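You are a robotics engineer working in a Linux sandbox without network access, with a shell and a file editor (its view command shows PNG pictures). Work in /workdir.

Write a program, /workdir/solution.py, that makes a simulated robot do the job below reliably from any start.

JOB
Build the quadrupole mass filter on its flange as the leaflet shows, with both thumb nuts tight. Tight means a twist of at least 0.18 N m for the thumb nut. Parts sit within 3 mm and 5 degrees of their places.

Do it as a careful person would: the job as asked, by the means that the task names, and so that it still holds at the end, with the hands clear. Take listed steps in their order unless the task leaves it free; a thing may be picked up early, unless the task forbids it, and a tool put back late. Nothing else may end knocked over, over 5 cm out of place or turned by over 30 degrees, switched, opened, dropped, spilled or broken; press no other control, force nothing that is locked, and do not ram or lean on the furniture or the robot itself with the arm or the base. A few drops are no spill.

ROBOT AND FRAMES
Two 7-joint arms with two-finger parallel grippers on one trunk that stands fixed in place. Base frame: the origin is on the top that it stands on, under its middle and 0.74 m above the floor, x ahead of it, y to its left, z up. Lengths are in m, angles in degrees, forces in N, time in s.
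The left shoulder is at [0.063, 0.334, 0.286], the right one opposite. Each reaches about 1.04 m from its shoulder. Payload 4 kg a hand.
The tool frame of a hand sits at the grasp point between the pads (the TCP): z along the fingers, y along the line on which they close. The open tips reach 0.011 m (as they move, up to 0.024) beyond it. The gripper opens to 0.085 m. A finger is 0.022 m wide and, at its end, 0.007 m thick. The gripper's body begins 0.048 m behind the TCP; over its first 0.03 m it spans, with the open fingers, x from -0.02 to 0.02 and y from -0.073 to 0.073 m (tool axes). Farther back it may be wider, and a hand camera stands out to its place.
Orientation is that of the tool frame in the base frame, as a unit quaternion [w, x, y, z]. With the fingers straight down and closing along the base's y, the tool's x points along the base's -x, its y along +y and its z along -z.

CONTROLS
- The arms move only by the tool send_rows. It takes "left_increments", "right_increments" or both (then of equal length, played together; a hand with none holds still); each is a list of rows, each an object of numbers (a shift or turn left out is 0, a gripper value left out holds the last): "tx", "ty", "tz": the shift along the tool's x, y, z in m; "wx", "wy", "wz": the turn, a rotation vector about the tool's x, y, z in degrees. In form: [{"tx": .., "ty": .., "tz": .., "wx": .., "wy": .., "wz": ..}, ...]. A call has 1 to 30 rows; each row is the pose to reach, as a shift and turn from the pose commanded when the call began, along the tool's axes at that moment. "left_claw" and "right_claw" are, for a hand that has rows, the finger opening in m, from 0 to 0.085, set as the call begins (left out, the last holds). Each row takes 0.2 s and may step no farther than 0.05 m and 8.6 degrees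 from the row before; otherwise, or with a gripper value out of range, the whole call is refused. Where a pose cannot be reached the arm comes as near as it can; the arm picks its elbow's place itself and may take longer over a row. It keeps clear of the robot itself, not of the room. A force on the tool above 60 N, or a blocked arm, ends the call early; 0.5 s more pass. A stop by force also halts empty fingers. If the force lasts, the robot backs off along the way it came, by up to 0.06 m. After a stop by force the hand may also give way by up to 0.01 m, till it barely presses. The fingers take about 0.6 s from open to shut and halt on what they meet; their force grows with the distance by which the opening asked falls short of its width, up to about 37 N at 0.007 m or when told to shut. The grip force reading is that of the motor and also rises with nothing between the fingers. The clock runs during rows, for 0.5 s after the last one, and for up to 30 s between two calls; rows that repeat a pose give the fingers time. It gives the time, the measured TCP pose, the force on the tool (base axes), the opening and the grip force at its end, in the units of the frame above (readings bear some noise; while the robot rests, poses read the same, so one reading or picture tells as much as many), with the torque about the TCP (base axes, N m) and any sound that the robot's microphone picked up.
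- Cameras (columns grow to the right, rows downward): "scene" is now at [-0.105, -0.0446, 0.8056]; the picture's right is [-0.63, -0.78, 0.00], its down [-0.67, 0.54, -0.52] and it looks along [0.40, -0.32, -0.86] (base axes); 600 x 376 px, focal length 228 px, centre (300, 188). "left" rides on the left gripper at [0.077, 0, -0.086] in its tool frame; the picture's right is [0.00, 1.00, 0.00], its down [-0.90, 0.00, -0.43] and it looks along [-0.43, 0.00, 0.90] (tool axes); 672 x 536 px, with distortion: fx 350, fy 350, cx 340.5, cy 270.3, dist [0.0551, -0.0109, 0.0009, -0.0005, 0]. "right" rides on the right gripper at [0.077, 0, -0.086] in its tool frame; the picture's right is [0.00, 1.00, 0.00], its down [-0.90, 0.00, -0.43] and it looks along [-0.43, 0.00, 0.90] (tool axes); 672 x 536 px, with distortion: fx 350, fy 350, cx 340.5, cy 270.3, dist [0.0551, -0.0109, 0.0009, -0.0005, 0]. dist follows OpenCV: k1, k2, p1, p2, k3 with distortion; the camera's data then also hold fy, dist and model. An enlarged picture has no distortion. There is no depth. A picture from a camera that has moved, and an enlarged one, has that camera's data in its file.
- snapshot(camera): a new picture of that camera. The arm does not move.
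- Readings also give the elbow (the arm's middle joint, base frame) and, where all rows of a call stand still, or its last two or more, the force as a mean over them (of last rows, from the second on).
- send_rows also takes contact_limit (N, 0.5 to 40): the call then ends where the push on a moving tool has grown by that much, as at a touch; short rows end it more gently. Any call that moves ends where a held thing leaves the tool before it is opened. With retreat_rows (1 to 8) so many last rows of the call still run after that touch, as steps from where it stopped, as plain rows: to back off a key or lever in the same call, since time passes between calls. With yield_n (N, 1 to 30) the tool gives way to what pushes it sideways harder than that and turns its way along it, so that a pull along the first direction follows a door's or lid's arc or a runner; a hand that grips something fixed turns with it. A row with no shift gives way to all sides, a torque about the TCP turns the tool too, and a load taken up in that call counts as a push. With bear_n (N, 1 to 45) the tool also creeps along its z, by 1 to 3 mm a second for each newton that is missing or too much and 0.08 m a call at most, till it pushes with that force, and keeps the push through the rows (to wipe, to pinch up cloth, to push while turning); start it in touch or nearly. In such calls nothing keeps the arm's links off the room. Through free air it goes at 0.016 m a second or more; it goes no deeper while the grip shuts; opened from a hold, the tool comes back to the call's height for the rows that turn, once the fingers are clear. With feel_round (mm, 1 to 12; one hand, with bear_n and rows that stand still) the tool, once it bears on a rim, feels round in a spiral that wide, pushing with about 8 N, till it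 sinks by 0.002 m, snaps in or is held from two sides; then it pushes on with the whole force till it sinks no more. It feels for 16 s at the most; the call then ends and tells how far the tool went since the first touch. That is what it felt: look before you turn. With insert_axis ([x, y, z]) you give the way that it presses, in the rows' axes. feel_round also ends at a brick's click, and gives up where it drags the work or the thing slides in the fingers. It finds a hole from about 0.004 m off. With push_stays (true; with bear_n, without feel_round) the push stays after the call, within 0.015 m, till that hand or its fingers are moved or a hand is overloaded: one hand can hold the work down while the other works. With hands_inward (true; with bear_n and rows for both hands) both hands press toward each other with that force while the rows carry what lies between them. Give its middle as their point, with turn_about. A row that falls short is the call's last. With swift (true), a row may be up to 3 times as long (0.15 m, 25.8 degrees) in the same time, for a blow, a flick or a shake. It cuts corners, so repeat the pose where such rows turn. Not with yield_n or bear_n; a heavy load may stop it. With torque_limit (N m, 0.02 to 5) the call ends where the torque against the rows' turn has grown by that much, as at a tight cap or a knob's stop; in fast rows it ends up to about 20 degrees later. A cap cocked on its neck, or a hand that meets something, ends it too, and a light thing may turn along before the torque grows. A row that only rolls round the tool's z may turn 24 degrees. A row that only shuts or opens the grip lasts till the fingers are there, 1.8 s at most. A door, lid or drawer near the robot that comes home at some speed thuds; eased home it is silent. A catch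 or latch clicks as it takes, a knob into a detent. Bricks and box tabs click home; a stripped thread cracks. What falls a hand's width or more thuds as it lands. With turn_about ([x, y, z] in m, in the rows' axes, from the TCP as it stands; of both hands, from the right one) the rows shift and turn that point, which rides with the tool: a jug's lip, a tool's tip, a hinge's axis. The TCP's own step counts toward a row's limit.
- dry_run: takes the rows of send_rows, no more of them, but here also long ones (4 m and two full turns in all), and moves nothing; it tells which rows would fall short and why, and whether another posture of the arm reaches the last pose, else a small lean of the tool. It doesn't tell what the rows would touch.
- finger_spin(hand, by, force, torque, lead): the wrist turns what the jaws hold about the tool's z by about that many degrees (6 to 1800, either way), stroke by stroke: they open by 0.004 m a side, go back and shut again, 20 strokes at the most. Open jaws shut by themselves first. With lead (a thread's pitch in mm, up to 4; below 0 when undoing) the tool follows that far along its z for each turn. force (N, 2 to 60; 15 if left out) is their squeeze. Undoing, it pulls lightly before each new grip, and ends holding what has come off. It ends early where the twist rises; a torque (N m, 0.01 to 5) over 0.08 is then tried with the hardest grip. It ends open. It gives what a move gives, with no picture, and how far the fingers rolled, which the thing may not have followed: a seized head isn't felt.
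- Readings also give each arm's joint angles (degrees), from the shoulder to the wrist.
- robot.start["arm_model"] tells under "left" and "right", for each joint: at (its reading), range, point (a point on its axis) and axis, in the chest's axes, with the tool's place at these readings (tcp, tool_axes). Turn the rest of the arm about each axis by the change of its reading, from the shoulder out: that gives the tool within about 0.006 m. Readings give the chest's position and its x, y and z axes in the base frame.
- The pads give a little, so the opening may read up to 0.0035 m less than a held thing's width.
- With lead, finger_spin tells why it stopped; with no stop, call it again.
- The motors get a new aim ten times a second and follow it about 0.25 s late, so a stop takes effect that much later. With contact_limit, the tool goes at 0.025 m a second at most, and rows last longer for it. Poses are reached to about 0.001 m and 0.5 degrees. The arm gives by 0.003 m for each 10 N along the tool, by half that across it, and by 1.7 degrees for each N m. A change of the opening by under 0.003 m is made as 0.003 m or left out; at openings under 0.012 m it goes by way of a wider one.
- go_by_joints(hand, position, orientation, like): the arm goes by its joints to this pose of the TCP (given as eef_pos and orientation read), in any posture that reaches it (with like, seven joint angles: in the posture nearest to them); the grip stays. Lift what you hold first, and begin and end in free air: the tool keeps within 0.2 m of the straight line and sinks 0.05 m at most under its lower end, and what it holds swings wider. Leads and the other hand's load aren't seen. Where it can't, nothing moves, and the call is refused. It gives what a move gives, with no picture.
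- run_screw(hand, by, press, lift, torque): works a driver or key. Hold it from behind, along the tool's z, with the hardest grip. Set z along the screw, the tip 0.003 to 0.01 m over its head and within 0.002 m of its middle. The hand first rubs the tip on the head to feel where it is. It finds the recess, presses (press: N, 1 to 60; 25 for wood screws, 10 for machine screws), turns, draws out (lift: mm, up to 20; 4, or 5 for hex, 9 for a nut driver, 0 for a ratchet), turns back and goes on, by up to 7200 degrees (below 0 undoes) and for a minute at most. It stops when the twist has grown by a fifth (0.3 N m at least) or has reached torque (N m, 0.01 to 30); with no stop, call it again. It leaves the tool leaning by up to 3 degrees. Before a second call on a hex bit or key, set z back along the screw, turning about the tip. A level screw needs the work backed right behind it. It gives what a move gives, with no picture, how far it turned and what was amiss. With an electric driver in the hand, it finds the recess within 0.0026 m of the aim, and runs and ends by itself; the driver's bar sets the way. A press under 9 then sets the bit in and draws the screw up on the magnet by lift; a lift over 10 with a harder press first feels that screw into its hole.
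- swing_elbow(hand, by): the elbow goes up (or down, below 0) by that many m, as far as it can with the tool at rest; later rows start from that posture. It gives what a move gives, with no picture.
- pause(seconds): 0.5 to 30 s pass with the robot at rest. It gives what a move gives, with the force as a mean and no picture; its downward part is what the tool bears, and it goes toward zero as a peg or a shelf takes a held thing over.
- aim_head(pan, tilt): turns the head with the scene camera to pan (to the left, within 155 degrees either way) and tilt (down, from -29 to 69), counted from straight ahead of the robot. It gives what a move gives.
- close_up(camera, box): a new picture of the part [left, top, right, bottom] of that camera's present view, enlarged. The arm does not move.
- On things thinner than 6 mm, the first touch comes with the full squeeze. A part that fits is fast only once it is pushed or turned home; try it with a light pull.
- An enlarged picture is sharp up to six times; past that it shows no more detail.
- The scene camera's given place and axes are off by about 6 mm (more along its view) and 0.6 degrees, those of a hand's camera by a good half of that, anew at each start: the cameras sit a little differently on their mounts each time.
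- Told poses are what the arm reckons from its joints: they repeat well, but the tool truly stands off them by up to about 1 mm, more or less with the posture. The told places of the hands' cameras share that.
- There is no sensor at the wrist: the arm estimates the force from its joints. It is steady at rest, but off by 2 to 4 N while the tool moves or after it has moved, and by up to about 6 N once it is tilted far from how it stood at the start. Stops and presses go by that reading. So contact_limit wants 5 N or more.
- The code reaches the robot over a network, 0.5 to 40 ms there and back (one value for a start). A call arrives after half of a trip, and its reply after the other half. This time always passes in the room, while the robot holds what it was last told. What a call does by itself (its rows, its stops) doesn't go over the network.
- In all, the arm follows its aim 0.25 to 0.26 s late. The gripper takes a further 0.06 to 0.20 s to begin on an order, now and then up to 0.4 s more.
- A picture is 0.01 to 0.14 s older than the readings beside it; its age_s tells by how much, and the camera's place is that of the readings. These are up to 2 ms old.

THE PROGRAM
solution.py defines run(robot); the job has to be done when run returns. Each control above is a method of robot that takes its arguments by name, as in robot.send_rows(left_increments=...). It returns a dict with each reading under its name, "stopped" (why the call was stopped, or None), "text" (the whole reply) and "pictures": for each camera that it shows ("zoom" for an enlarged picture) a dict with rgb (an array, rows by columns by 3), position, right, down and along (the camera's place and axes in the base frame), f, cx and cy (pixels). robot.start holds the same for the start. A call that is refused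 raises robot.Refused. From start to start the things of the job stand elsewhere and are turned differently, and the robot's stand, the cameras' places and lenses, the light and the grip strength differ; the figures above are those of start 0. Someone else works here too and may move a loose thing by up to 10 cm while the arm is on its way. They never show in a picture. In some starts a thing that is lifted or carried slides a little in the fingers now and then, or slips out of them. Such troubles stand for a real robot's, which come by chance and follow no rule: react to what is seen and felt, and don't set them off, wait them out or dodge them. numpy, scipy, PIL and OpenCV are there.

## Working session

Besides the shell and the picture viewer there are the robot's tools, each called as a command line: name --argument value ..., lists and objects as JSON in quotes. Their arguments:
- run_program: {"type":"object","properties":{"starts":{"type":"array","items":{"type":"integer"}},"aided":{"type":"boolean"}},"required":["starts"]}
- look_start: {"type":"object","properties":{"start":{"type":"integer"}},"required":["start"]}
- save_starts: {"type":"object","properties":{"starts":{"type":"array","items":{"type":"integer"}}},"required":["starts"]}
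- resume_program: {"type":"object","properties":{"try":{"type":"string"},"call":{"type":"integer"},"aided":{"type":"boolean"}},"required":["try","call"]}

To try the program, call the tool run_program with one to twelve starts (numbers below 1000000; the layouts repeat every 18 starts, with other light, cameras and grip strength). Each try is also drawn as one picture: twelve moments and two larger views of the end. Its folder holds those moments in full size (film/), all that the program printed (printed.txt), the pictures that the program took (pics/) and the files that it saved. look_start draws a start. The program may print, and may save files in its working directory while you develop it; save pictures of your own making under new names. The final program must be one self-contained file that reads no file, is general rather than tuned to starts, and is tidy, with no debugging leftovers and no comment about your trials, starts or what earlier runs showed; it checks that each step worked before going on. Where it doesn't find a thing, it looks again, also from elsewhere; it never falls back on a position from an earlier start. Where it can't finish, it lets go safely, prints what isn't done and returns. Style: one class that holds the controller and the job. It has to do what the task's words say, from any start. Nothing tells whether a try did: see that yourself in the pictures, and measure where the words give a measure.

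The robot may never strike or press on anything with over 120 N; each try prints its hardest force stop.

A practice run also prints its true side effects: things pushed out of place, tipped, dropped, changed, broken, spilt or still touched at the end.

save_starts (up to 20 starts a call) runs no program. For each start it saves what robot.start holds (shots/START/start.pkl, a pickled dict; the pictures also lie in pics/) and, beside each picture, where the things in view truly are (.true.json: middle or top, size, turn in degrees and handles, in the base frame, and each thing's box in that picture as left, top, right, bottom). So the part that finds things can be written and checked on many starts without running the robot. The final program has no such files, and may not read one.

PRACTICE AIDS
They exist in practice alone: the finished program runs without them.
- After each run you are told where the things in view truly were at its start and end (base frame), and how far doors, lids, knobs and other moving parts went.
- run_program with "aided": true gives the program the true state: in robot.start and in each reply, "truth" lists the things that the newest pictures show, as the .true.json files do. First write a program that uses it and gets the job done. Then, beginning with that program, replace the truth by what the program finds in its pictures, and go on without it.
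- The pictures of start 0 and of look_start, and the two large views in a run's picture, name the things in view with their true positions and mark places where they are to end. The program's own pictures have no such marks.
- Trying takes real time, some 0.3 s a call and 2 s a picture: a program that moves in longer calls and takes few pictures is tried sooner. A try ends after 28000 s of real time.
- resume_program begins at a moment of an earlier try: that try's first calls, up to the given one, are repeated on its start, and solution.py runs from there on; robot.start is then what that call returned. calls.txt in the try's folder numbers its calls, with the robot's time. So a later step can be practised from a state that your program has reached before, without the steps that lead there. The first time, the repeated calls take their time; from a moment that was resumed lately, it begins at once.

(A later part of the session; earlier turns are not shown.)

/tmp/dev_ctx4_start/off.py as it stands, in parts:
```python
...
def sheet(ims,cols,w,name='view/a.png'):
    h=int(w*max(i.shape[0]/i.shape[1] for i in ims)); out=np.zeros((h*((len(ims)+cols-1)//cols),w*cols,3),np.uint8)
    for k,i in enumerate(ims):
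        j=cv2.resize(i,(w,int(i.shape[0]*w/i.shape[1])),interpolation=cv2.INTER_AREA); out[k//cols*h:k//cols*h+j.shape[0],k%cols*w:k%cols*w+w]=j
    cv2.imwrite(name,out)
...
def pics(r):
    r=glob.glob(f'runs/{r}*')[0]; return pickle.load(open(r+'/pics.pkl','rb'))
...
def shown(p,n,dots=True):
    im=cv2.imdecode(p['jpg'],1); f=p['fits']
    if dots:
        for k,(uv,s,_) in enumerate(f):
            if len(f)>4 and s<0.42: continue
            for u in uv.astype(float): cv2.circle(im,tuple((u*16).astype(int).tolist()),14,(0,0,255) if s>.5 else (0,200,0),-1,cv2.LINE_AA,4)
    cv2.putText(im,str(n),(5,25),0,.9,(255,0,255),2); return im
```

```bash
cd /workdir; f() { grep -v 'in_reach\|measure_fl' runs/025_start$1/dev.txt | awk -v a=$2 -v b=$3 '$1+0>=a && $1+0<=b' | cut -c1-${4:-230}; }; echo == 3; f 3 225 560 | grep -v survey; echo == 15; f 15 170 420; echo; f 15 1000 1200
```

```text
== 3
 239.8 #158 examine pic34 [ 204.3 -112.8    7.1] [ 204.3 -113.1    5.7] y12.5 t10.7 s0.77 ERR [-0.7 -0.8  0.1] tt10 (0.4s)
 252.1 #164 examine pic36 [ 204.1 -112.7    7.1] [ 204.1 -112.9    5.6] y12.4 t10.7 s0.79 ERR [-0.9 -0.7  0.1] tt10 (0.4s)
 260.0 #167 approach DETOUR left entrance lens [ 204.1 -113.     5.7] y12.5 t10.7 lean 0 hold [33.   0.   0.7] open 46 pic37 sup 0.76 0.76 0.76 0.15 0.15 0.15 ERR [-0.9 -0.7  0.2] tt10 (4.5s)
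 263.1 #169 play MISS left stopped in row 5 (left hand): the force on the too off [-0.8  1.6  9.1] F [-1.8, -1.8, 1.5] J [66.9, 38.2, -10.0, 114.3, 11.4, 18.0, -97.3] (0.0s)
 263.1 #169 RAISE in take RuntimeError('the fingers met something on their way to the entrance lens')
 272.6 #176 examine pic39 [ 204.2 -112.5    6.9] [ 204.2 -112.8    5.5] y12.5 t10.7 s0.81 ERR [-0.8 -0.5 -0.1] tt10 (0.4s)
 285.2 #185 examine pic42 [ 204.2 -112.5    6.4] [ 204.2 -112.8    4.9] y12.5 t10.5 s0.83 ERR [-0.8 -0.5 -0.6] tt10 (0.4s)
 292.4 #191 examine pic44 [ 204.2 -112.4    7.4] [ 204.2 -112.7    5.9] y12.8 t10.6 s0.71 ERR [-0.8 -0.4  0.4] tt10 (0.4s)
 300.3 #194 approach DETOUR left entrance lens [ 204.2 -112.8    5.9] y12.6 t10.7 lean 0 hold [-12.    0.    0.7] open 46 pic45 sup 0.64 0.64 0.64 0.10 0.10 0.10 ERR [-0.8 -0.5  0.4] tt10 (4.4s)
 306.4 #198 RAISE in take RuntimeError('the fingers did not shut on the entrance lens')
 318.8 #205 examine pic47 [ 205.2 -116.3    6.9] [ 205.2 -116.6    5.4] y11.5 t10.8 s0.83 ERR [-0.8 -0.3 -0.1] tt10 (0.4s)
 334.4 #214 examine pic50 [ 205.4 -116.5    6.6] [ 205.4 -116.8    5.1] y11.5 t10.7 s0.83 ERR [-0.6 -0.5 -0.4] tt10 (0.3s)
 344.4 #220 examine pic52 [ 205.2 -116.3    6.8] [ 205.2 -116.6    5.3] y11.5 t10.8 s0.81 ERR [-0.8 -0.3 -0.2] tt10 (0.4s)
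 362.0 #229 approach DETOUR left entrance lens [ 205.1 -117.     5.1] y11.6 t11.0 lean 0 hold [33.   0.   0.7] open 44 pic55 sup 0.87 0.67 ERR [-0.9 -0.7 -0.5] tt10 (6.0s)
 364.9 #231 play MISS left stopped in row 5 (left hand): the force on the too off [-0.3  0.7  9.5] F [-1.6, -0.9, -0.1] J [63.5, 38.9, -13.8, 114.0, 15.9, 17.8, -99.9] (0.0s)
 364.9 #231 RAISE in take RuntimeError('the fingers met something on their way to the entrance lens')
 374.1 #238 examine pic57 [ 205.3 -116.5    6.7] [ 205.3 -116.7    5.3] y11.5 t10.7 s0.82 ERR [-0.7 -0.5 -0.3] tt10 (0.4s)
 389.1 #247 examine pic60 [ 205.  -116.7    7. ] [ 205.  -117.     5.5] y11.5 t10.6 s0.80 ERR [-1.  -0.7  0. ] tt10 (0.4s)
 399.4 #253 examine pic62 [ 205.2 -116.5    6.9] [ 205.2 -116.8    5.4] y11.5 t10.7 s0.81 ERR [-0.8 -0.5 -0.1] tt10 (0.4s)
 414.4 #262 examine pic65 [ 205.2 -116.6    7. ] [ 205.2 -116.9    5.5] y11.5 t10.6 s0.80 ERR [-0.8 -0.6  0. ] tt10 (0.4s)
 423.0 #265 approach DETOUR left entrance lens [ 205.1 -116.9    5.4] y11.5 t10.7 lean 24 hold [33.   0.   0.7] open 52 pic66 sup 0.80 0.80 0.80 0.17 0.17 0.17 ERR [-0.9 -0.6 -0.1] tt10 (4.6s)
 427.6 #268 take w 39.5 (0.0s)
 438.0 #273 let_go at 4.4 F [-0.5, -2.7, 4.0]
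 440.5 #275 set_down {'entrance lens': array([ 289.7, -311.1,    5.7])} (0.1s)
 464.4 #290 RAISE in approach RuntimeError('there is no way to take the entrance lens')
 504.4 #314 RAISE in approach RuntimeError('there is no way to take the entrance lens')
 557.4 #355 RAISE in approach RuntimeError('there is no way to take the entrance lens')
== 15
 171.8 #125 take w 13.6 (0.0s)
 177.2 #130 CHAOS drop sleeve [ 347.  -189.3  181.2] y-149.7 t0.0
 177.2 #131 SOUND ['heard: thud']
 180.0 #132 let_go at 163.9 F [-2.5, -1.3, 0.8]
 181.1 #133 RAISE in play RuntimeError('the sleeve slipped out of the fingers')
 193.9 #146 inspect sleeve None pic35 sup 0.00 0.02 0.00 0.00 0.00 0.00  (6.5s)
 198.9 #149 survey pic36 at [ 347.1 -189.9  195.8] boards ['p', 'l']: slee [455 -91   7] t90 s0.67; slee [441 -90  19] t114 s0.48; slee [ 718 -184   39] t2 s0.58 TRUE [455 -92   7] t90 [ 717 -185   40] t0 (14.2s)
 214.6 #152 survey pic37 at [455.7 -91.6   7.1] boards ['p', 'l']: slee [455 -91  12] t100 s0.74; slee [ 438 -100   20] t85 s0.63; slee [ 718 -184   39] t2 s0.58 TRUE [455 -92   7] t90 [ 717 -185   40] t0 (14.3s)
 232.1 #155 examine pic38 [458.5 -93.1   7.1] [473.1 -64.6   7.2] y-116.9 t90.2 s0.55 ERR [ 3.5 -1.1  0.1] tt90 (1.3s)
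 234.6 #158 examine pic39 [452.9 -90.1   9.9] [467.7 -61.7  10.3] y-117.2 t90.7 s0.47 ERR [-2.1  1.9  2.9] tt90 (1.1s)
 234.6 #158 RAISE in approach RuntimeError('there is no way to take the sleeve')
 267.4 #171 inspect sleeve None pic45 sup 0.03 0.00 0.00 0.00 0.00 0.00  (6.8s)
 272.8 #174 survey pic46 at [ 347.1 -189.9  195.8] boards ['p', 'l']: slee [455 -91   7] t90 s0.68; slee [ 437 -100   19] t114 s0.62; slee [458 -93   7] t90 s0.55; slee [452 -90   9] t91 s0.47; slee [ 718 -184   39] t2 s0.58 TRUE 
 288.8 #177 survey pic47 at [455.9 -91.9   7. ] boards ['p', 'l']: slee [453 -90   7] t90 s0.72; slee [334 -35  23] t81 s0.56; slee [ 718 -184   39] t2 s0.58 TRUE [455 -92   7] t90 [ 717 -185   40] t0 (14.4s)
 306.2 #180 examine pic48 [458.9 -93.5   9.3] [473.5 -65.    9.3] y-117.1 t90.0 s0.53 ERR [ 3.9 -1.5  2.3] tt90 (1.2s)
 308.9 #183 examine pic49 [333.8 -31.3   9.7] [365.7 -31.1  12.4] y-179.7 t94.9 s0.18 ERR [-121.2   60.7    2.7] tt90 (1.3s)
 312.9 #186 survey pic50 at [ 651.4 -187.9   -0.8] boards ['p', 'l']: slee [ 717 -184   39] t1 s0.59; slee [458 -93   9] t90 s0.53 TRUE [455 -92   7] t90 [ 717 -185   40] t0 (7.9s)
 333.4 #189 approach DETOUR right sleeve [473.  -65.3   7. ] y63.2 t88.9 lean 90 hold [-2.  0. 36.] open 26 pic51 sup 0.36 0.36 0.36 ERR [ 3.7 -1.9  0.6] tt90 (9.8s)
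 337.5 #192 take w 13.6 (0.0s)
 347.8 #197 play MISS right stopped in row 10 (right hand): the force on the t off [-0.5 -0.2  2.7] F [-1.5, -0.3, 0.5] J [10.0, 38.7, 10.6, 112.8, -13.2, 29.6, 9.9] (0.0s)
 347.8 #197 let_go at 7.7 F [-1.5, -0.3, 0.5]
 349.8 #199 set_down {'sleeve': array([ 469.9, -310.3,    7.7])} (0.1s)
 361.1 #211 inspect sleeve None pic57 sup 0.02 0.00 0.00 0.00 0.00 0.00  (7.0s)
 367.7 #214 survey pic58 at [ 469.9 -310.3    7.7] boards ['p', 'l']: slee [ 470 -311    7] t90 s0.84; slee [ 397 -210   42] t91 s0.46; slee [ 717 -184   39] t1 s0.59 TRUE [ 470 -312    7] t90 [ 717 -185   40] t0 (8.0s)
 380.2 #217 examine pic59 [ 470.3 -311.4    7. ] [ 502.3 -311.4    7. ] y180.0 t90.0 s0.84 ERR [0.3 0.6 0. ] tt90 (1.2s)
 383.5 #220 examine pic60 [ 406.3 -203.4   22.3] [ 435.2 -203.2    8.5] y-0.7 t64.6 s0.00 ERR [-63.7 108.6  15.3] tt90 (0.8s)
 388.6 #223 survey pic61 at [ 651.3 -188.    -0.2] boards ['p', 'l']: slee [ 716 -184   39] t1 s0.62; slee [ 739 -158   17] t94 s0.41; slee [ 470 -311    7] t90 s0.84 TRUE [ 470 -312    7] t90 [ 717 -185   40] t0 (8.1s)
 397.8 #226 survey pic62 at [ 739.8 -158.8   17.3] boards ['p', 'l']: slee [ 717 -184   39] t1 s0.65; slee [ 470 -311    7] t90 s0.84 TRUE [ 470 -312    7] t90 [ 717 -185   40] t0 (7.9s)
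 411.7 #230 approach right sleeve [ 502.  -311.7    7.3] y-180.0 t90.2 lean 48 hold [ 2.  0. 36.] open 26 pic63 sup 0.77 0.77 0.77 ERR [0.  0.3 0.1] tt90 (0.9s)
 417.1 #234 RAISE in take RuntimeError('the fingers did not shut on the sleeve')

1003.9 #617 play MISS right stopped in row 4 (right hand): the force on the to off [0.  0.3 5.8] F [-0.3, -1.8, -2.2] J [13.7, 11.6, -13.9, 120.6, 3.9, 48.1, 3.3] (0.0s)
1003.9 #618 check_grip pic160 sup 0.82 0.81 in flange [-34.4   0.4 106.5] y-150.0 t0.3 ERR [ 0.   0.3 -0.4] tt1 (0.2s)
1006.8 #620 play MISS right stopped in row 5 (right hand): the force on the to off [-0.2  0.3  5.4] F [0.4, -1.1, 0.6] J [13.3, 11.4, -13.9, 120.8, 3.7, 47.8, 4.4] (0.0s)
1011.7 #622 play MISS right stopped in row 4 (right hand): the force on the to off [-0.2  0.1  4.9] F [0.1, 0.7, -0.7] J [13.3, 11.5, -13.9, 120.9, 3.8, 47.7, 4.3] (0.0s)
1011.7 #623 check_grip pic161 sup 0.79 0.80 0.80 in flange [-34.4  -0.7 106.6] y-149.5 t0.4 ERR [ 0.2 -0.1 -0.3] tt0 (0.3s)
1015.0 #625 play MISS right stopped in row 7 (right hand): the force on the to off [-0.1 -0.2  5.9] F [-1.0, -1.8, -0.7] J [14.3, 11.7, -13.8, 120.7, 4.6, 47.9, 1.9] (0.0s)
1019.8 #627 play MISS right stopped in row 4 (right hand): the force on the to off [ 0.  -0.2  5.6] F [-1.7, -0.2, 0.0] J [13.9, 11.4, -13.8, 121.0, 4.2, 47.3, 2.6] (0.0s)
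1019.8 #628 check_grip pic162 sup 0.79 0.81 0.81 in flange [-33.8   0.  107. ] y-150.6 t0.7 ERR [-0.2  0.1  0.1] tt1 (0.3s)
1021.2 #629 play MISS right stopped in row 2 (right hand): the force on the to off [ 0.6  0.7 63. ] F [-1.8, 0.2, -0.5] J [13.9, 11.4, -13.8, 121.0, 4.2, 47.3, 2.6] (0.0s)
1021.2 #629 let_go at 107.0 F [-1.8, 0.2, -0.5]
1023.6 #631 free DONE sleeve (1.7s)
1026.6 #635 inspect sleeve [-34.8  -0.4 106.4] y-0.0 t0.1 pic164 sup 0.16 0.24 0.19 0.16 0.13 0.13 ERR [-0.3  0.3 -0.6] tt1 (2.4s)
1032.3 #638 approach right sleeve [ 343.5 -194.3  106.9] y3.3 t1.0 lean 0 hold [ 0.  0. 50.] open 26 pic165 sup 0.87 ERR [ 0.2  0.2 -0.1] tt1 (0.4s)
1036.6 #641 take w 13.1 (0.0s)
1039.2 #643 play MISS right stopped in row 4 (right hand): the force on the to off [-0.1 -0.1  6.2] F [-0.1, -2.1, 1.1] J [13.8, 11.3, -13.4, 120.5, 3.5, 48.3, 3.9] (0.0s)
1044.0 #645 play MISS right stopped in row 4 (right hand): the force on the to off [ 0.4 -0.2  5.7] F [-1.8, -1.9, -0.2] J [13.8, 11.7, -13.4, 120.1, 3.6, 48.8, 4.0] (0.0s)
1044.0 #646 check_grip pic166 sup 0.85 0.85 in flange [-34.   -0.3 106.8] y-150.0 t0.4 ERR [-0.3 -0.5 -0.3] tt1 (0.2s)
1047.3 #648 play MISS right stopped in row 7 (right hand): the force on the to off [-0.   0.3  5.6] F [-1.2, -1.8, 0.5] J [14.2, 11.4, -13.5, 120.4, 3.9, 48.5, 3.4] (0.0s)
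1052.2 #650 play MISS right stopped in row 4 (right hand): the force on the to off [0.1 0.2 4.9] F [-2.2, -1.7, -0.7] J [14.0, 11.5, -13.5, 120.6, 3.7, 48.2, 3.6] (0.0s)
1052.2 #651 check_grip pic167 sup 0.82 0.81 in flange [-34.6   0.2 106.7] y-150.0 t0.2 ERR [-0.2 -0.1 -0.4] tt0 (0.2s)
1055.0 #653 play MISS right stopped in row 5 (right hand): the force on the to off [-0.3 -0.   5.6] F [-1.7, 1.3, 0.6] J [13.8, 11.5, -13.5, 120.6, 3.7, 48.1, 4.4] (0.0s)
1059.8 #655 play MISS right stopped in row 4 (right hand): the force on the to off [ 0.1 -0.   5.2] F [-1.7, 0.9, -1.3] J [13.8, 12.1, -13.5, 119.9, 3.7, 48.9, 4.5] (0.0s)
1059.8 #656 check_grip pic168 sup 0.79 0.81 0.80 in flange [-34.5  -0.4 106.9] y-149.4 t0.6 ERR [ 0.4  0.2 -0.1] tt1 (0.3s)
1062.8 #658 play MISS right stopped in row 5 (right hand): the force on the to off [-0.3 -0.1  5.8] F [-2.4, 2.0, -1.4] J [14.4, 11.7, -13.4, 120.5, 4.2, 48.2, 2.8] (0.0s)
1067.8 #660 play MISS right stopped in row 5 (right hand): the force on the to off [0.6 0.2 3.8] F [-0.4, -1.8, -1.5] J [14.4, 12.0, -13.4, 120.4, 4.2, 47.9, 2.8] (0.0s)
1067.8 #661 check_grip pic169 sup 0.71 0.79 0.79 in flange [-33.9  -0.3 106.9] y-150.3 t0.7 ERR [-0.2 -0.3 -0.2] tt1 (0.3s)
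1069.2 #662 play MISS right stopped in row 3 (right hand): the force on the to off [ 0.6  0.4 62.4] F [-0.5, 0.2, -1.1] J [14.4, 12.1, -13.4, 120.5, 4.2, 47.8, 2.8] (0.0s)
1069.2 #662 let_go at 106.4 F [-0.5, 0.2, -1.1]
1071.3 #664 free DONE sleeve (1.5s)
1074.2 #668 inspect sleeve [-34.9  -0.5 106.4] y-0.0 t0.0 pic171 sup 0.18 0.11 0.08 0.15 0.15 0.12 ERR [-0.5  0.4 -0.5] tt1 (2.5s)
1080.0 #671 approach right sleeve [ 343.7 -194.7  107. ] y3.3 t0.9 lean 0 hold [ 0.  0. 50.] open 26 pic172 sup 0.86 ERR [ 0.3 -0.1 -0. ] tt1 (0.4s)
1084.1 #674 take w 13.1 (0.0s)
1086.8 #676 play MISS right stopped in row 5 (right hand): the force on the to off [ 0.2 -0.1  6.2] F [-2.4, -0.4, -1.8] J [14.4, 11.2, -13.0, 120.6, 3.6, 48.2, 3.8] (0.0s)
1091.7 #678 play MISS right stopped in row 4 (right hand): the force on the to off [-0.1  0.   5.7] F [-1.0, -1.2, -0.2] J [14.3, 11.5, -13.0, 120.3, 3.4, 48.6, 4.1] (0.0s)
1091.7 #679 check_grip pic173 sup 0.84 0.85 0.86 in flange [-34.5  -0.3 106.8] y-150.1 t0.5 ERR [ 0.2 -0.3 -0. ] tt1 (0.3s)
1094.6 #681 play MISS right stopped in row 4 (right hand): the force on the to off [ 0.1 -0.5  5.7] F [-1.1, -0.9, 0.2] J [14.2, 11.1, -13.1, 120.9, 3.4, 47.9, 4.3] (0.0s)
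1099.4 #683 play MISS right stopped in row 4 (right hand): the force on the to off [ 0.6 -0.2  5.4] F [-1.6, -0.9, -0.4] J [14.0, 11.3, -13.1, 120.7, 3.2, 48.0, 4.6] (0.0s)
1099.4 #684 check_grip pic174 sup 0.86 0.87 in flange [-34.5   0.1 106.8] y-149.8 t0.2 ERR [-0.1  0.1 -0.1] tt0 (0.2s)
1102.6 #686 play MISS right stopped in row 6 (right hand): the force on the to off [-0.1  0.8  5.6] F [-2.1, -1.7, -0.6] J [14.0, 11.4, -13.2, 120.6, 3.3, 48.0, 5.0] (0.0s)
1107.4 #688 play MISS right stopped in row 4 (right hand): the force on the to off [-0.   0.1  5.3] F [-1.8, -1.7, -1.6] J [14.2, 11.2, -13.1, 120.9, 3.7, 47.6, 4.6] (0.0s)
1107.4 #689 check_grip pic175 sup 0.84 0.85 in flange [-33.8  -0.8 106.4] y-149.3 t0.1 ERR [-0.4  0.2 -0.5] tt0 (0.2s)
1110.4 #691 play MISS right stopped in row 5 (right hand): the force on the to off [-0.1 -0.3  5.5] F [-0.5, -1.7, -0.4] J [14.6, 11.6, -12.9, 120.4, 3.8, 48.3, 3.0] (0.0s)
1115.3 #693 play MISS right stopped in row 4 (right hand): the force on the to off [ 0.2 -0.2  4.4] F [0.1, -0.9, -0.5] J [14.4, 11.1, -13.0, 121.2, 3.6, 47.0, 3.2] (0.0s)
1115.3 #694 check_grip pic176 sup 0.73 0.80 0.81 in flange [-34.2   0.1 107.1] y-150.7 t0.7 ERR [ 0.5  0.4 -0.8] tt1 (0.3s)
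1116.7 #695 play MISS right stopped in row 3 (right hand): the force on the to off [ 0.1  0.7 62.7] F [-0.8, 0.3, -0.4] J [14.5, 11.2, -13.0, 121.2, 3.7, 47.0, 3.0] (0.0s)
1116.7 #695 let_go at 106.7 F [-0.8, 0.3, -0.4]
1119.3 #697 free DONE sleeve (1.6s)
1119.3 #697 RAISE in install RuntimeError('the sleeve is not in its seat')
1124.0 #700 END cpu 324
```

```bash
cd /workdir; f() { grep -v 'in_reach\|measure_fl' runs/025_start$1/dev.txt | awk -v a=$2 -v b=$3 '$1+0>=a && $1+0<=b' | cut -c1-${4:-230}; }; echo == 7; f 7 640 800; echo == 17; f 17 550 680; echo == 13; f 13 245 330; echo == 4; f 4 395 480
```

```text
== 7
 641.8 #447 take w 12.0 (0.0s)
 648.0 #453 CHAOS drop rod [ 439.  -198.9  180.3] y-117.5 t1.2
 648.0 #454 SOUND ['heard: thud']
 650.5 #455 let_go at 180.0 F [2.0, 1.1, -0.7]
 651.7 #456 RAISE in play RuntimeError('the rod slipped out of the fingers')
 663.4 #469 inspect rod None pic120 sup 0.08 0.05 0.16 0.07 0.18 0.12  (4.4s)
 667.9 #472 survey pic121 at [ 431.3 -199.   229.9] boards ['p', 'l']: rod [ 516 -189   26] t74 s0.92 TRUE [ 388 -182   81] t0 [ 372 -182   81] t0 [ 388 -199   81] t0 [ 525 -188   10] t85 (6.0s)
 675.1 #475 survey pic122 at [ 516.6 -189.7   26.1] boards ['p', 'l']: rod [ 526 -187    6] t90 s0.88 TRUE [ 388 -182   81] t0 [ 372 -182   81] t0 [ 388 -199   81] t0 [ 525 -188   10] t85 (6.3s)
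 684.4 #478 examine pic123 [ 525.3 -188.3   10.6] [ 574.5 -180.6   15.1] y-171.9 t95.3 s0.67 ERR [ 0.3 -0.3  0.6] tt85 (1.0s)
 695.2 #481 approach DETOUR right rod [ 575.7 -180.4   16.8] y-171.8 t96.2 lean 60 hold [ 0.  0. 56.] open 24 pic124 sup 0.44 0.44 0.44 ERR [ 1.6 -0.1  1.4] tt85 (8.3s)
 699.5 #484 take w 11.5 (0.0s)
 708.5 #488 play MISS right stopped in row 10 (right hand): the force on the t off [0.4 0.6 4.6] F [-0.6, 1.0, 1.2] J [-73.3, 76.8, -60.3, 121.6, -1.6, 12.3, 102.9] (0.0s)
 708.5 #488 let_go at 2.7 F [-0.6, 1.0, 1.2]
 710.8 #490 set_down {'sleeve': array([ 493. , -257.3,  192.5]), 'rod': array([ 501.2, -279.5,   52.6])} (0.1s)
 710.8 #492 SOUND ['heard: thud, thud']
 722.5 #502 inspect rod None pic130 sup 0.03 0.14 0.14 0.10 0.05 0.13  (4.1s)
 726.5 #505 survey pic131 at [ 501.2 -279.5   52.6] boards ['p', 'l']:  TRUE [ 388 -182   81] t0 [ 372 -182   81] t0 [ 388 -199   81] t0 [ 409 -536 -734] t90 (2.7s)
 730.9 #508 survey pic132 at [ 661.3 -198.6   -0.8] boards ['p', 'l']:  TRUE [ 388 -182   81] t0 [ 372 -182   81] t0 [ 388 -199   81] t0 [ 409 -536 -734] t90 (2.9s)
 735.5 #511 survey pic133 at [ 540. -320.    0.] boards ['p', 'l']:  TRUE [ 388 -182   81] t0 [ 372 -182   81] t0 [ 388 -199   81] t0 [ 409 -536 -734] t90 (2.7s)
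 740.0 #514 survey pic134 at [ 380. -320.    0.] boards ['p', 'l']:  TRUE [ 388 -182   81] t0 [ 372 -182   81] t0 [ 388 -199   81] t0 [ 409 -536 -734] t90 (3.7s)
 745.9 #517 survey pic135 at [ 540. -150.    0.] boards ['p', 'l']:  TRUE [ 388 -182   81] t0 [ 372 -182   81] t0 [ 388 -199   81] t0 [ 409 -536 -734] t90 (2.9s)
 750.3 #520 survey pic136 at [ 380. -150.    0.] boards ['p', 'l']:  TRUE [ 388 -182   81] t0 [ 372 -182   81] t0 [ 388 -199   81] t0 [ 409 -536 -734] t90 (3.9s)
 756.5 #523 survey pic137 at [ 700. -320.    0.] boards ['p', 'l']:  TRUE [ 388 -182   81] t0 [ 372 -182   81] t0 [ 388 -199   81] t0 [ 409 -536 -734] t90 (2.8s)
 761.0 #526 survey pic138 at [ 700. -150.    0.] boards ['p', 'l']:  TRUE [ 388 -182   81] t0 [ 372 -182   81] t0 [ 388 -199   81] t0 [ 409 -536 -734] t90 (2.8s)
 768.3 #529 survey pic139 at [ 220. -320.    0.] boards ['p', 'l']:  TRUE [ 388 -182   81] t0 [ 372 -182   81] t0 [ 388 -199   81] t0 [ 409 -536 -734] t90 (2.7s)
 773.9 #532 survey pic140 at [540.  20.   0.] boards ['p', 'l']:  TRUE [ 388 -182   81] t0 [ 372 -182   81] t0 [ 388 -199   81] t0 [ 409 -536 -734] t90 (1.5s)
 778.2 #535 survey pic141 at [ 220. -150.    0.] boards ['p', 'l']:  TRUE [ 388 -182   81] t0 [ 372 -182   81] t0 [ 388 -199   81] t0 [ 409 -536 -734] t90 (2.0s)
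 782.4 #538 survey pic142 at [380.  20.   0.] boards ['p', 'l']:  TRUE [ 388 -182   81] t0 [ 372 -182   81] t0 [ 388 -199   81] t0 [ 409 -536 -734] t90 (1.7s)
 786.3 #541 survey pic143 at [700.  20.   0.] boards ['p', 'l']:  TRUE [ 388 -182   81] t0 [ 372 -182   81] t0 [ 388 -199   81] t0 [ 409 -536 -734] t90 (2.8s)
 791.6 #544 survey pic144 at [ 860. -320.    0.] boards ['p', 'l']:  TRUE [ 388 -182   81] t0 [ 372 -182   81] t0 [ 388 -199   81] t0 [ 409 -536 -734] t90 (5.8s)
 799.0 #547 survey pic145 at [ 860. -150.    0.] boards ['p', 'l']: rod [ 982 -153    6] t90 s0.37 TRUE [ 388 -182   81] t0 [ 372 -182   81] t0 [ 388 -199   81] t0 [ 409 -536 -734] t90 (4.6s)
== 17
 550.3 #405 take w 14.0 (0.0s)
 554.7 #408 CHAOS drop spacer [ 626.7 -209.4  179.6] y-112.2 t0.1
 554.7 #409 SOUND ['heard: thud']
 557.2 #410 let_go at 180.9 F [-0.9, -0.3, -1.3]
 558.4 #411 RAISE in play RuntimeError('the spacer slipped out of the fingers')
 563.4 #415 survey pic98 at [ 596.9 -206.4  188.3] boards ['p', 'l']: spac [ 578 -226   14] t89 s0.70 TRUE [ 579 -227   15] t90 (3.1s)
 569.5 #418 examine pic99 [ 578.1 -227.2   22.8] [ 571.8 -223.1   23.5] y-33.0 t94.9 s0.37 ERR [-0.9 -0.2  7.8] tt90 (1.1s)
 577.3 #422 RAISE in approach RuntimeError('the spacer is not where it was seen')
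 582.5 #426 survey pic101 at [ 596.9 -206.4  188.3] boards ['p', 'l']: spac [ 576 -225   39] t85 s0.83 TRUE [ 579 -227   15] t90 (3.0s)
 588.4 #429 examine pic102 [ 578.5 -226.4   18.9] [ 572.3 -222.2   18.7] y146.7 t88.3 s0.36 ERR [-0.5  0.6  3.9] tt90 (1.0s)
 592.4 #432 survey pic103 at [ 636.4 -208.4   -0.8] boards ['p', 'l']: spac [ 577 -226   14] t91 s0.75 TRUE [ 579 -227   15] t90 (3.0s)
 598.4 #435 examine pic104 [ 578.5 -226.5   18.9] [ 572.2 -222.4   19.5] y-33.1 t94.5 s0.45 ERR [-0.5  0.5  3.9] tt90 (1.0s)
 607.0 #439 RAISE in approach RuntimeError('the spacer is not where it was seen')
 622.7 #460 survey pic106 at [ 572.2 -222.4   19.5] boards ['p', 'l']: spac [ 569 -220   32] t62 s0.72 TRUE [ 579 -227   15] t90 (3.7s)
 631.6 #464 examine pic107 [ 576.4 -226.5   21.2] [ 570.4 -222.6   18.7] y147.5 t70.6 s0.37 ERR [-2.6  0.5  6.2] tt90 (1.1s)
 640.1 #469 survey pic108 at [ 636.2 -208.1   -0.5] boards ['p', 'l']: spac [ 579 -226   35] t92 s0.64 TRUE [ 579 -227   15] t90 (3.1s)
 647.5 #472 examine pic109 [ 578.2 -226.4   18.4] [ 571.9 -222.4   19. ] y-32.7 t94.3 s0.49 ERR [-0.8  0.6  3.4] tt90 (1.0s)
 656.6 #476 RAISE in approach RuntimeError('the spacer is not where it was seen')
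 660.5 #480 survey pic111 at [ 571.9 -222.4   19. ] boards ['p', 'l']: spac [ 574 -225   38] t83 s0.80 TRUE [ 579 -227   15] t90 (2.9s)
 667.8 #483 examine pic112 [ 578.7 -226.    15.2] [ 572.4 -221.9   14.9] y144.9 t87.5 s0.38 ERR [-0.3  1.   0.2] tt90 (1.0s)
 673.1 #486 survey pic113 at [ 636.3 -208.6   -0.3] boards ['p', 'l']: spac [ 577 -226   24] t91 s0.78 TRUE [ 579 -227   15] t90 (2.9s)
== 13
 249.7 #180 CHAOS drop sleeve [ 629.6 -180.8  180.7] y-147.7 t0.2
 249.7 #181 SOUND ['heard: thud']
 252.0 #182 let_go at 179.9 F [0.6, -1.0, -1.3]
 252.9 #183 RAISE in play RuntimeError('the sleeve slipped out of the fingers')
 256.9 #187 survey pic40 at [ 586.4 -181.5  212.2] boards ['p', 'l']: slee [ 595 -217   15] t90 s0.82 TRUE [ 346 -190   75] t0 [ 596 -218   15] t90 (7.7s)
 267.6 #190 examine pic41 [ 595.9 -217.5   15.8] [ 627.6 -212.9   15.9] y-171.7 t90.2 s0.51 ERR [-0.1  0.5  0.8] tt90 (1.2s)
 282.6 #196 RAISE in approach RuntimeError('the sleeve is not where it was seen')
 296.1 #210 survey pic43 at [ 586.4 -181.5  212.2] boards ['p', 'l']: slee [ 595 -217   15] t90 s0.80 TRUE [ 346 -190   75] t0 [ 596 -218   15] t90 (8.5s)
 307.4 #213 examine pic44 [ 595.7 -217.9   15.6] [ 627.4 -213.1   15.3] y8.4 t89.5 s0.38 ERR [-0.3  0.1  0.6] tt90 (1.3s)
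 311.8 #216 survey pic45 at [ 649.9 -179.6    0.7] boards ['p', 'l']: slee [ 595 -217   15] t90 s0.70 TRUE [ 346 -190   75] t0 [ 596 -218   15] t90 (8.1s)
 322.8 #219 examine pic46 [ 595.9 -217.5   15.7] [ 627.6 -213.    16. ] y-171.8 t90.6 s0.57 ERR [-0.1  0.5  0.7] tt90 (1.3s)
== 4
 398.5 #299 CHAOS drop rod [ 444.6 -199.5  180.2] y-110.9 t0.8
 398.5 #300 SOUND ['heard: thud']
 401.1 #301 let_go at 180.1 F [1.0, 2.2, -0.8]
 402.2 #302 RAISE in play RuntimeError('the rod slipped out of the fingers')
 414.4 #315 inspect rod None pic78 sup 0.02 0.12 0.09 0.20 0.06 0.05  (4.3s)
 418.9 #318 survey pic79 at [ 437.3 -198.4  230.6] boards ['p', 'l']: rod [ 489 -210    6] t90 s0.93 TRUE [ 388 -197   81] t0 [ 388 -182   81] t0 [ 372 -182   81] t0 [ 490 -211    6] t90 (4.5s)
 427.1 #321 examine pic80 [ 489.8 -210.9    6.3] [ 440.9 -200.7    6.6] y-11.8 t90.3 s0.84 ERR [-0.2  0.1  0.3] tt90 (1.1s)
 440.9 #324 RAISE in approach RuntimeError('the rod is not where it was seen')
 452.9 #339 inspect rod None pic87 sup 0.10 0.16 0.13 0.09 0.02 0.11  (4.1s)
 457.3 #342 survey pic88 at [ 437.3 -198.4  230.6] boards ['p', 'l']: rod [ 489 -210    6] t90 s0.94 TRUE [ 388 -197   81] t0 [ 388 -182   81] t0 [ 372 -182   81] t0 [ 490 -211    6] t90 (4.9s)
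 465.5 #345 examine pic89 [ 490.1 -210.7    6.1] [ 441.2 -200.4    6.1] y-11.8 t90.1 s0.78 ERR [0.1 0.3 0.1] tt90 (1.1s)
 469.6 #348 survey pic90 at [ 654.4 -189.2    0.4] boards ['p', 'l']: rod [ 492 -211   11] t84 s0.97; rod [ 490 -210    6] t90 s0.78 TRUE [ 388 -197   81] t0 [ 388 -182   81] t0 [ 372 -182   81] t0 [ 490 -211    6] t90 (6.0s)
 477.2 #351 survey pic91 at [ 492.  -211.2   11.1] boards ['p', 'l']: rod [ 489 -210    6] t90 s0.94 TRUE [ 388 -197   81] t0 [ 388 -182   81] t0 [ 372 -182   81] t0 [ 490 -211    6] t90 (5.0s)
```

```bash
cd /workdir; cat > /tmp/v1.py <<'EOF'
exec(open('/workdir/dev/off.py').read())
ims=[]
for a in sys.argv[3:]:
    r,ns=a.split(':'); P=pics(r)
    for n in ns.split(','):
        im=shown(P[int(n)],r.split('start')[1]+':'+n,sys.argv[1][0]!='-'); ims.append(im)
        print(r,n,' '.join('%.2f'%f[1] for f in P[int(n)]['fits'][-8:]))
sheet(ims,abs(int(sys.argv[1])),int(sys.argv[2]))
EOF
cp /tmp/v1.py dev/v.py; python3 dev/v.py 4 500 025_start17:98,99,100,102 025_start13:40,41,42,44 025_start4:79,80,81,89
```

```text
025_start17 98 0.35 0.36 0.38 0.37 0.30 0.30 0.37 0.30
025_start17 99 0.35 0.36 0.38 0.37 0.30 0.30 0.37 0.30
025_start17 100 0.30
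025_start17 102 0.32 0.43 0.29 0.38 0.36 0.20 0.31 0.36
025_start13 40 0.29 0.29 0.51 0.51 0.33 0.39 0.51 0.28
025_start13 41 0.29 0.29 0.51 0.51 0.33 0.39 0.51 0.28
025_start13 42 0.28
025_start13 44 0.41 0.24 0.21 0.38 0.38 0.31 0.38 0.38
025_start4 79 0.83 0.83 0.84 0.85 0.84 0.84 0.84 0.28
025_start4 80 0.83 0.83 0.84 0.85 0.84 0.84 0.84 0.28
025_start4 81 0.28
025_start4 89 0.77 0.78 0.77 0.79 0.79 0.80 0.80 0.78
```

View /workdir/view/a.png

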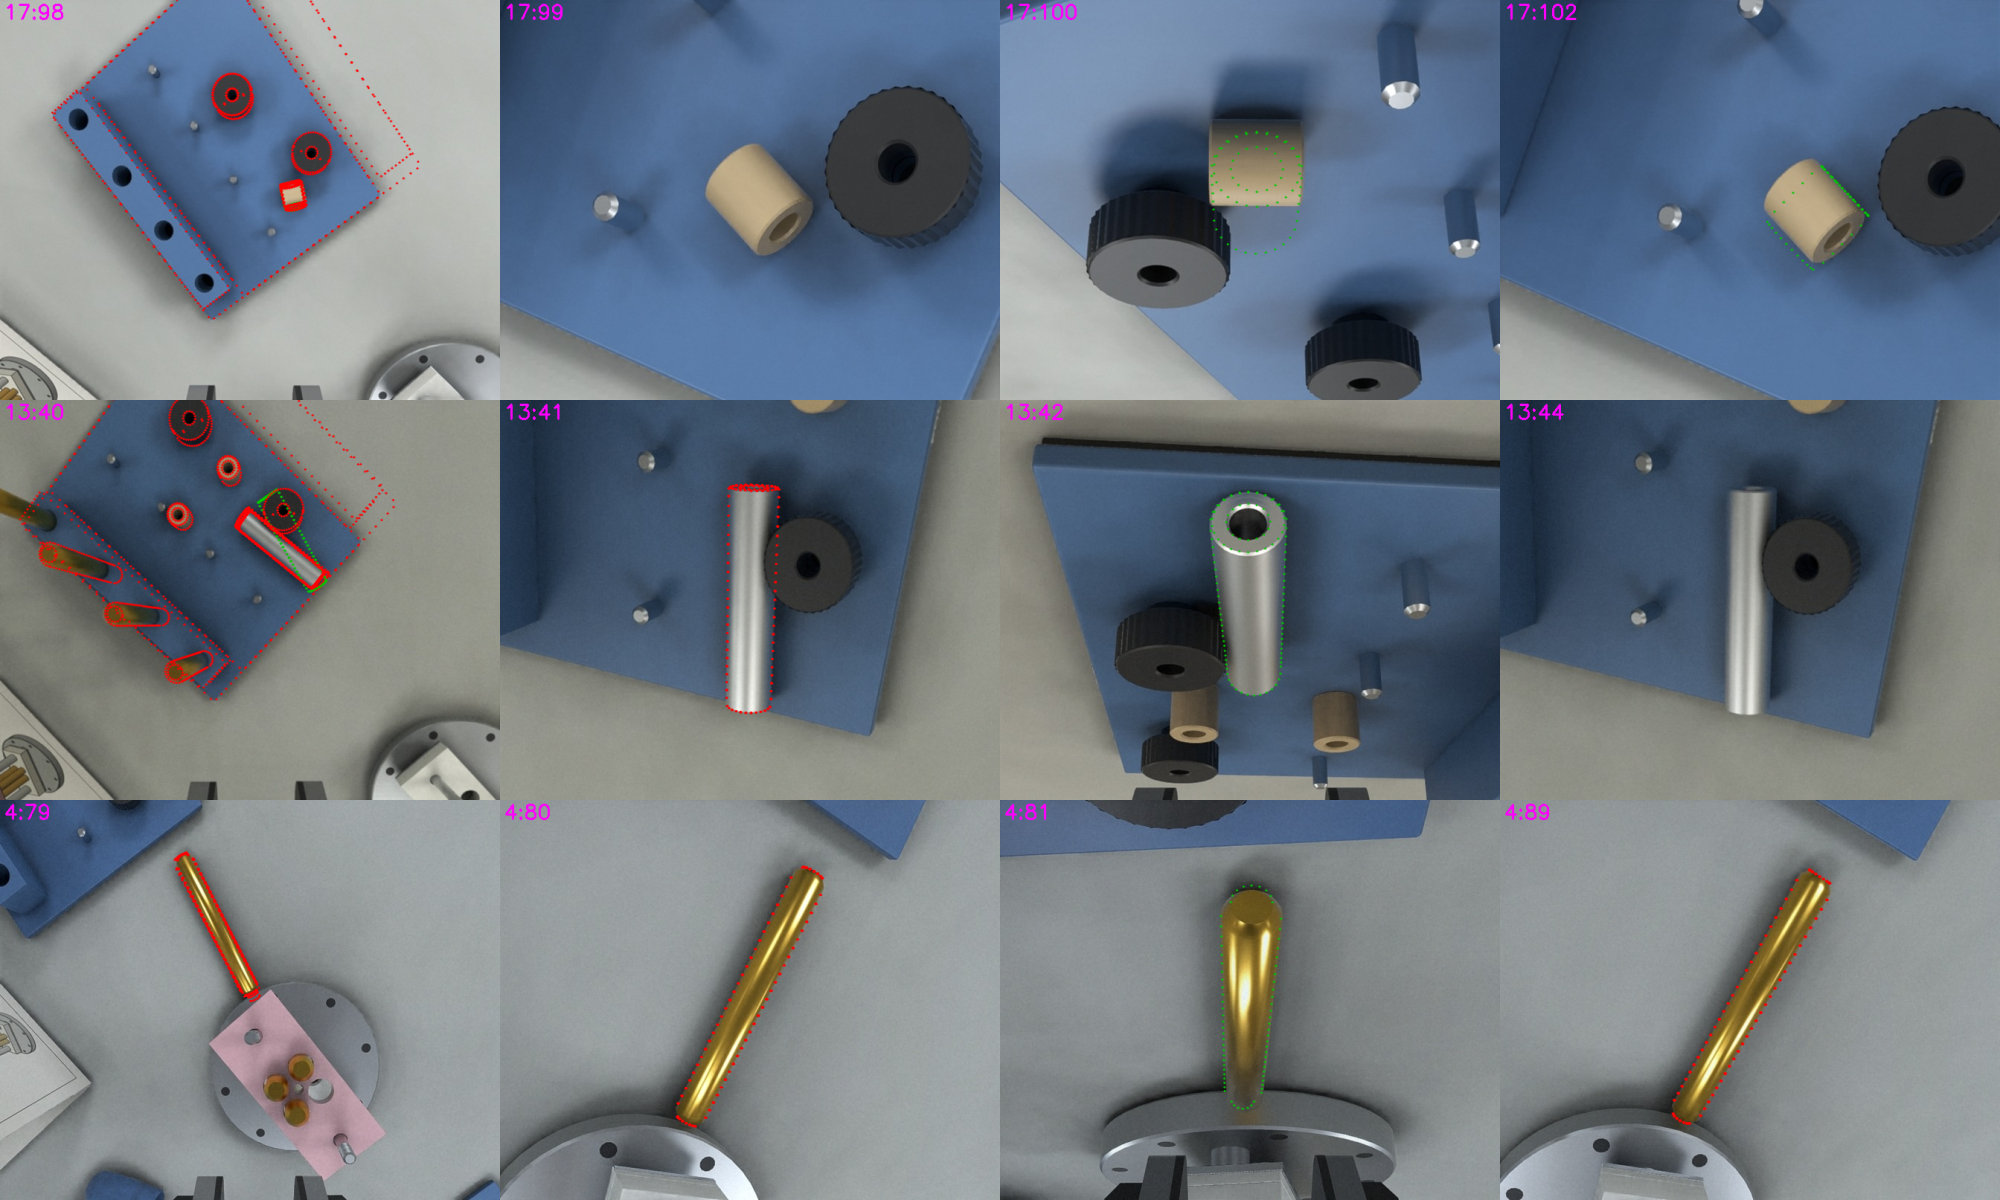

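```bash
cd /workdir; f() { grep -v 'in_reach\|measure_fl' runs/025_start$1/dev.txt | awk -v a=$2 -v b=$3 '$1+0>=a && $1+0<=b' | cut -c1-${4:-230}; }; f 15 417 700 | grep -v ' survey \| examine '; sed -n '230,236p' runs/025_start15/calls.txt | cut -c1-300; echo == 3; f 3 440 470
```

```text
 417.1 #234 RAISE in take RuntimeError('the fingers did not shut on the sleeve')
 430.2 #247 inspect sleeve None pic69 sup 0.02 0.00 0.00 0.00 0.00 0.00  (7.1s)
 504.7 #277 approach right sleeve [ 466.1 -379.9    8. ] y177.5 t90.9 lean 48 hold [ 2.  0. 36.] open 26 pic79 sup 0.64 0.64 0.64 ERR [ 1.2 -0.4  0.5] tt90 (0.9s)
 509.2 #280 take w 14.1 (0.0s)
 519.0 #288 check_grip pic81 sup 0.61 0.63 0.64 in flange [-34.   -7.6 164.9] y-90.2 t7.8 ERR [ 0.8 -3.5  1.9] tt179 (0.3s)
 520.5 #291 check_grip pic82 sup 0.57 0.56 in flange [-33.8  -0.1 163.3] y-90.1 t0.1 ERR [ 0.3 -4.3  1.6] tt173 (0.2s)
 524.0 #294 check_grip pic83 sup 0.60 0.39 in flange [-33.6   0.1 146.5] y-90.0 t0.3 ERR [ 0.4 -5.2  1.7] tt171 (0.2s)
 524.0 #294 enter spin -90 release 44.0 (0.8s)
 527.7 #298 check_grip pic85 sup 0.37 0.37 0.16 0.11 0.12 0.14 in flange [-35.2   3.7 129.8] y-89.9 t4.3 ERR [ 0.1 -5.9  2. ] tt167 (2.0s)
 535.4 #300 let_go at 44.7 F [-0.7, 7.9, 2.6]
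 553.0 #315 inspect sleeve None pic91 sup 0.06 0.03 0.00 0.00 0.00 0.00  (6.6s)
 619.9 #348 approach right sleeve [ 717.3 -185.5    7.7] y-0.0 t0.2 lean 0 hold [ 0.  0. 50.] open 26 pic102 sup 0.84 ERR [ 0.2 -0.5 -0.3] tt0 (0.3s)
 624.8 #351 take w 13.6 (0.0s)
 632.5 #358 check_grip pic104 sup 0.86 0.85 in flange [-33.9   0.5 164.1] y-149.7 t0.2 ERR [ 0.5 -0.   0. ] tt0 (0.3s)
 636.2 #361 check_grip pic105 sup 0.85 0.87 0.87 in flange [-33.2   0.  148.2] y-150.3 t0.2 ERR [ 0.3 -0.3  0. ] tt0 (0.3s)
 636.2 #361 enter spin -150 release 44.0 (0.6s)
 640.2 #364 check_grip pic106 sup 0.88 0.88 in flange [-33.7  -0.2 128.6] y-150.3 t0.1 ERR [-0.1  0.3 -0.5] tt0 (0.2s)
 642.5 #365 play MISS right stopped in row 8 (right hand): the force on the to off [ 0.5  0.7 63. ] F [-2.3, 0.5, -0.4] J [5.5, 12.5, -23.6, 120.1, 7.0, 48.6, 0.5] (0.0s)
 642.5 #365 let_go at 107.0 F [-2.3, 0.5, -0.4]
 648.0 #371 inspect sleeve [-34.6  -0.3 106.5] y0.0 t0.0 pic108 sup 0.18 0.15 0.15 0.19 0.14 0.19 ERR [ 0.5  0.3 -0.5] tt0 (2.4s)
 653.6 #374 approach right sleeve [ 343.6 -194.6  107.2] y3.9 t0.2 lean 0 hold [ 0.  0. 50.] open 26 pic109 sup 0.88 ERR [0.6 0.3 0.2] tt0 (0.4s)
 657.7 #377 take w 13.1 (0.0s)
 660.5 #379 play MISS right stopped in row 5 (right hand): the force on the to off [-0.2  0.   5.9] F [-1.7, -1.4, 1.0] J [6.8, 12.2, -22.1, 120.1, 6.4, 48.7, 1.3] (0.0s)
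 665.3 #381 play MISS right stopped in row 4 (right hand): the force on the to off [0.7 0.  5.4] F [-1.6, -0.6, -1.4] J [6.5, 12.5, -22.0, 119.8, 6.0, 48.9, 1.9] (0.0s)
 665.3 #382 check_grip pic110 sup 0.87 0.84 in flange [-34.4  -0.1 107. ] y-150.0 t0.5 ERR [-0.2 -0.4 -1. ] tt1 (0.2s)
 668.7 #384 play MISS right stopped in row 7 (right hand): the force on the to off [-0.1 -0.2  5.3] F [-1.9, 0.1, -1.9] J [6.5, 12.1, -22.0, 120.5, 6.0, 48.0, 1.8] (0.0s)
 673.5 #386 play MISS right stopped in row 4 (right hand): the force on the to off [-0.1  0.3  4.4] F [0.5, -0.6, -1.0] J [7.1, 12.5, -21.9, 120.2, 6.5, 48.4, 1.1] (0.0s)
 673.5 #387 check_grip pic111 sup 0.77 0.83 0.83 in flange [-34.8  -0.1 107.2] y-150.0 t0.7 ERR [ 0.5 -0.2  0.2] tt1 (0.3s)
 676.6 #389 play MISS right stopped in row 5 (right hand): the force on the to off [-0.1 -0.3  5.7] F [-2.2, -0.4, 0.5] J [6.0, 11.9, -22.0, 121.0, 5.6, 47.1, 3.1] (0.0s)
 681.4 #391 play MISS right stopped in row 4 (right hand): the force on the to off [-0.1  0.2  5.1] F [-0.8, 0.3, 0.6] J [6.5, 12.0, -21.9, 121.0, 6.2, 47.1, 2.4] (0.0s)
 681.4 #392 check_grip pic112 sup 0.76 0.76 in flange [-34.5  -0.6 106.5] y-149.4 t0.2 ERR [-0.4 -0.  -0.5] tt1 (0.2s)
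 684.6 #394 play MISS right stopped in row 6 (right hand): the force on the to off [-0.1 -0.2  5.4] F [-1.5, -0.2, 0.1] J [7.2, 12.3, -21.6, 120.7, 6.5, 47.5, 0.5] (0.0s)
 689.4 #396 play MISS right stopped in row 4 (right hand): the force on the to off [-0.4 -0.1  5.2] F [-0.7, -0.7, -0.7] J [7.2, 11.8, -21.6, 121.4, 6.5, 46.6, 0.4] (0.0s)
 689.4 #397 check_grip pic113 sup 0.75 0.79 0.77 in flange [-34.1   0.  107.1] y-150.6 t0.6 ERR [ 0.1 -0.   0.1] tt1 (0.3s)
 690.7 #398 play MISS right stopped in row 2 (right hand): the force on the to off [ 0.4  0.6 63. ] F [-0.4, -0.9, -0.3] J [7.2, 11.8, -21.6, 121.3, 6.5, 46.6, 0.4] (0.0s)
 690.7 #398 let_go at 107.0 F [-0.4, -0.9, -0.3]
 692.8 #400 free DONE sleeve (1.6s)
 695.7 #404 inspect sleeve [-33.5  -1.  107. ] y-0.0 t0.1 pic115 sup 0.07 0.13 0.11 0.11 0.10 0.16 ERR [ 0.5 -0.1  0.1] tt1 (2.6s)
230 411.7 s close_up
231 413.1 s send_rows
232 414.8 s send_rows
233 416.0 s send_rows
234 417.1 s send_rows
235 418.2 s send_rows
236 418.2 s dry_run
== 3
 440.5 #275 set_down {'entrance lens': array([ 289.7, -311.1,    5.7])} (0.1s)
 444.6 #278 survey pic67 at [ 289.7 -311.1    5.7] boards ['p', 'l']: entr [ 288 -309    1] t0 s0.82 TRUE [ 288 -309    2] t0 (3.3s)
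 449.5 #281 survey pic68 at [ 116.4 -196.9   -0.2] boards ['p', 'l']: entr [ 288 -309    1] t0 s0.82 TRUE [ 288 -309    2] t0 (3.8s)
 454.6 #284 survey pic69 at [ 220. -320.    0.] boards ['p', 'l']: entr [ 287 -309    1] t0 s0.80 TRUE [ 288 -309    2] t0 (3.6s)
 459.8 #287 survey pic70 at [ 380. -320.    0.] boards ['p', 'l']: entr [ 288 -309    1] t0 s0.78 TRUE [ 288 -309    2] t0 (3.1s)
 464.4 #290 survey pic71 at [ 220. -150.    0.] boards ['p', 'l']: entr [ 288 -308    1] t0 s0.84; entr [ 288 -309    1] t0 s0.78 TRUE [ 288 -309    2] t0 (3.4s)
 464.4 #290 RAISE in approach RuntimeError('there is no way to take the entrance lens')
```

```bash
cd /workdir; python3 dev/v.py 4 500 025_start15:63,81,82,83,38,51,79,85 025_start3:17,29,45,66
```

```text
025_start15 63 0.77
025_start15 81 0.61 0.63 0.64
025_start15 82 0.57 0.56
025_start15 83 0.60 0.39
025_start15 38 0.45 0.45 0.50 0.54 0.55 0.31 0.25 0.55
025_start15 51 0.36
025_start15 79 0.64
025_start15 85 0.54 0.53 0.37 0.37 0.16 0.11 0.12 0.14
025_start3 17 0.64 0.14
025_start3 29 0.74 0.13
025_start3 45 0.64 0.10
025_start3 66 0.80 0.17
```

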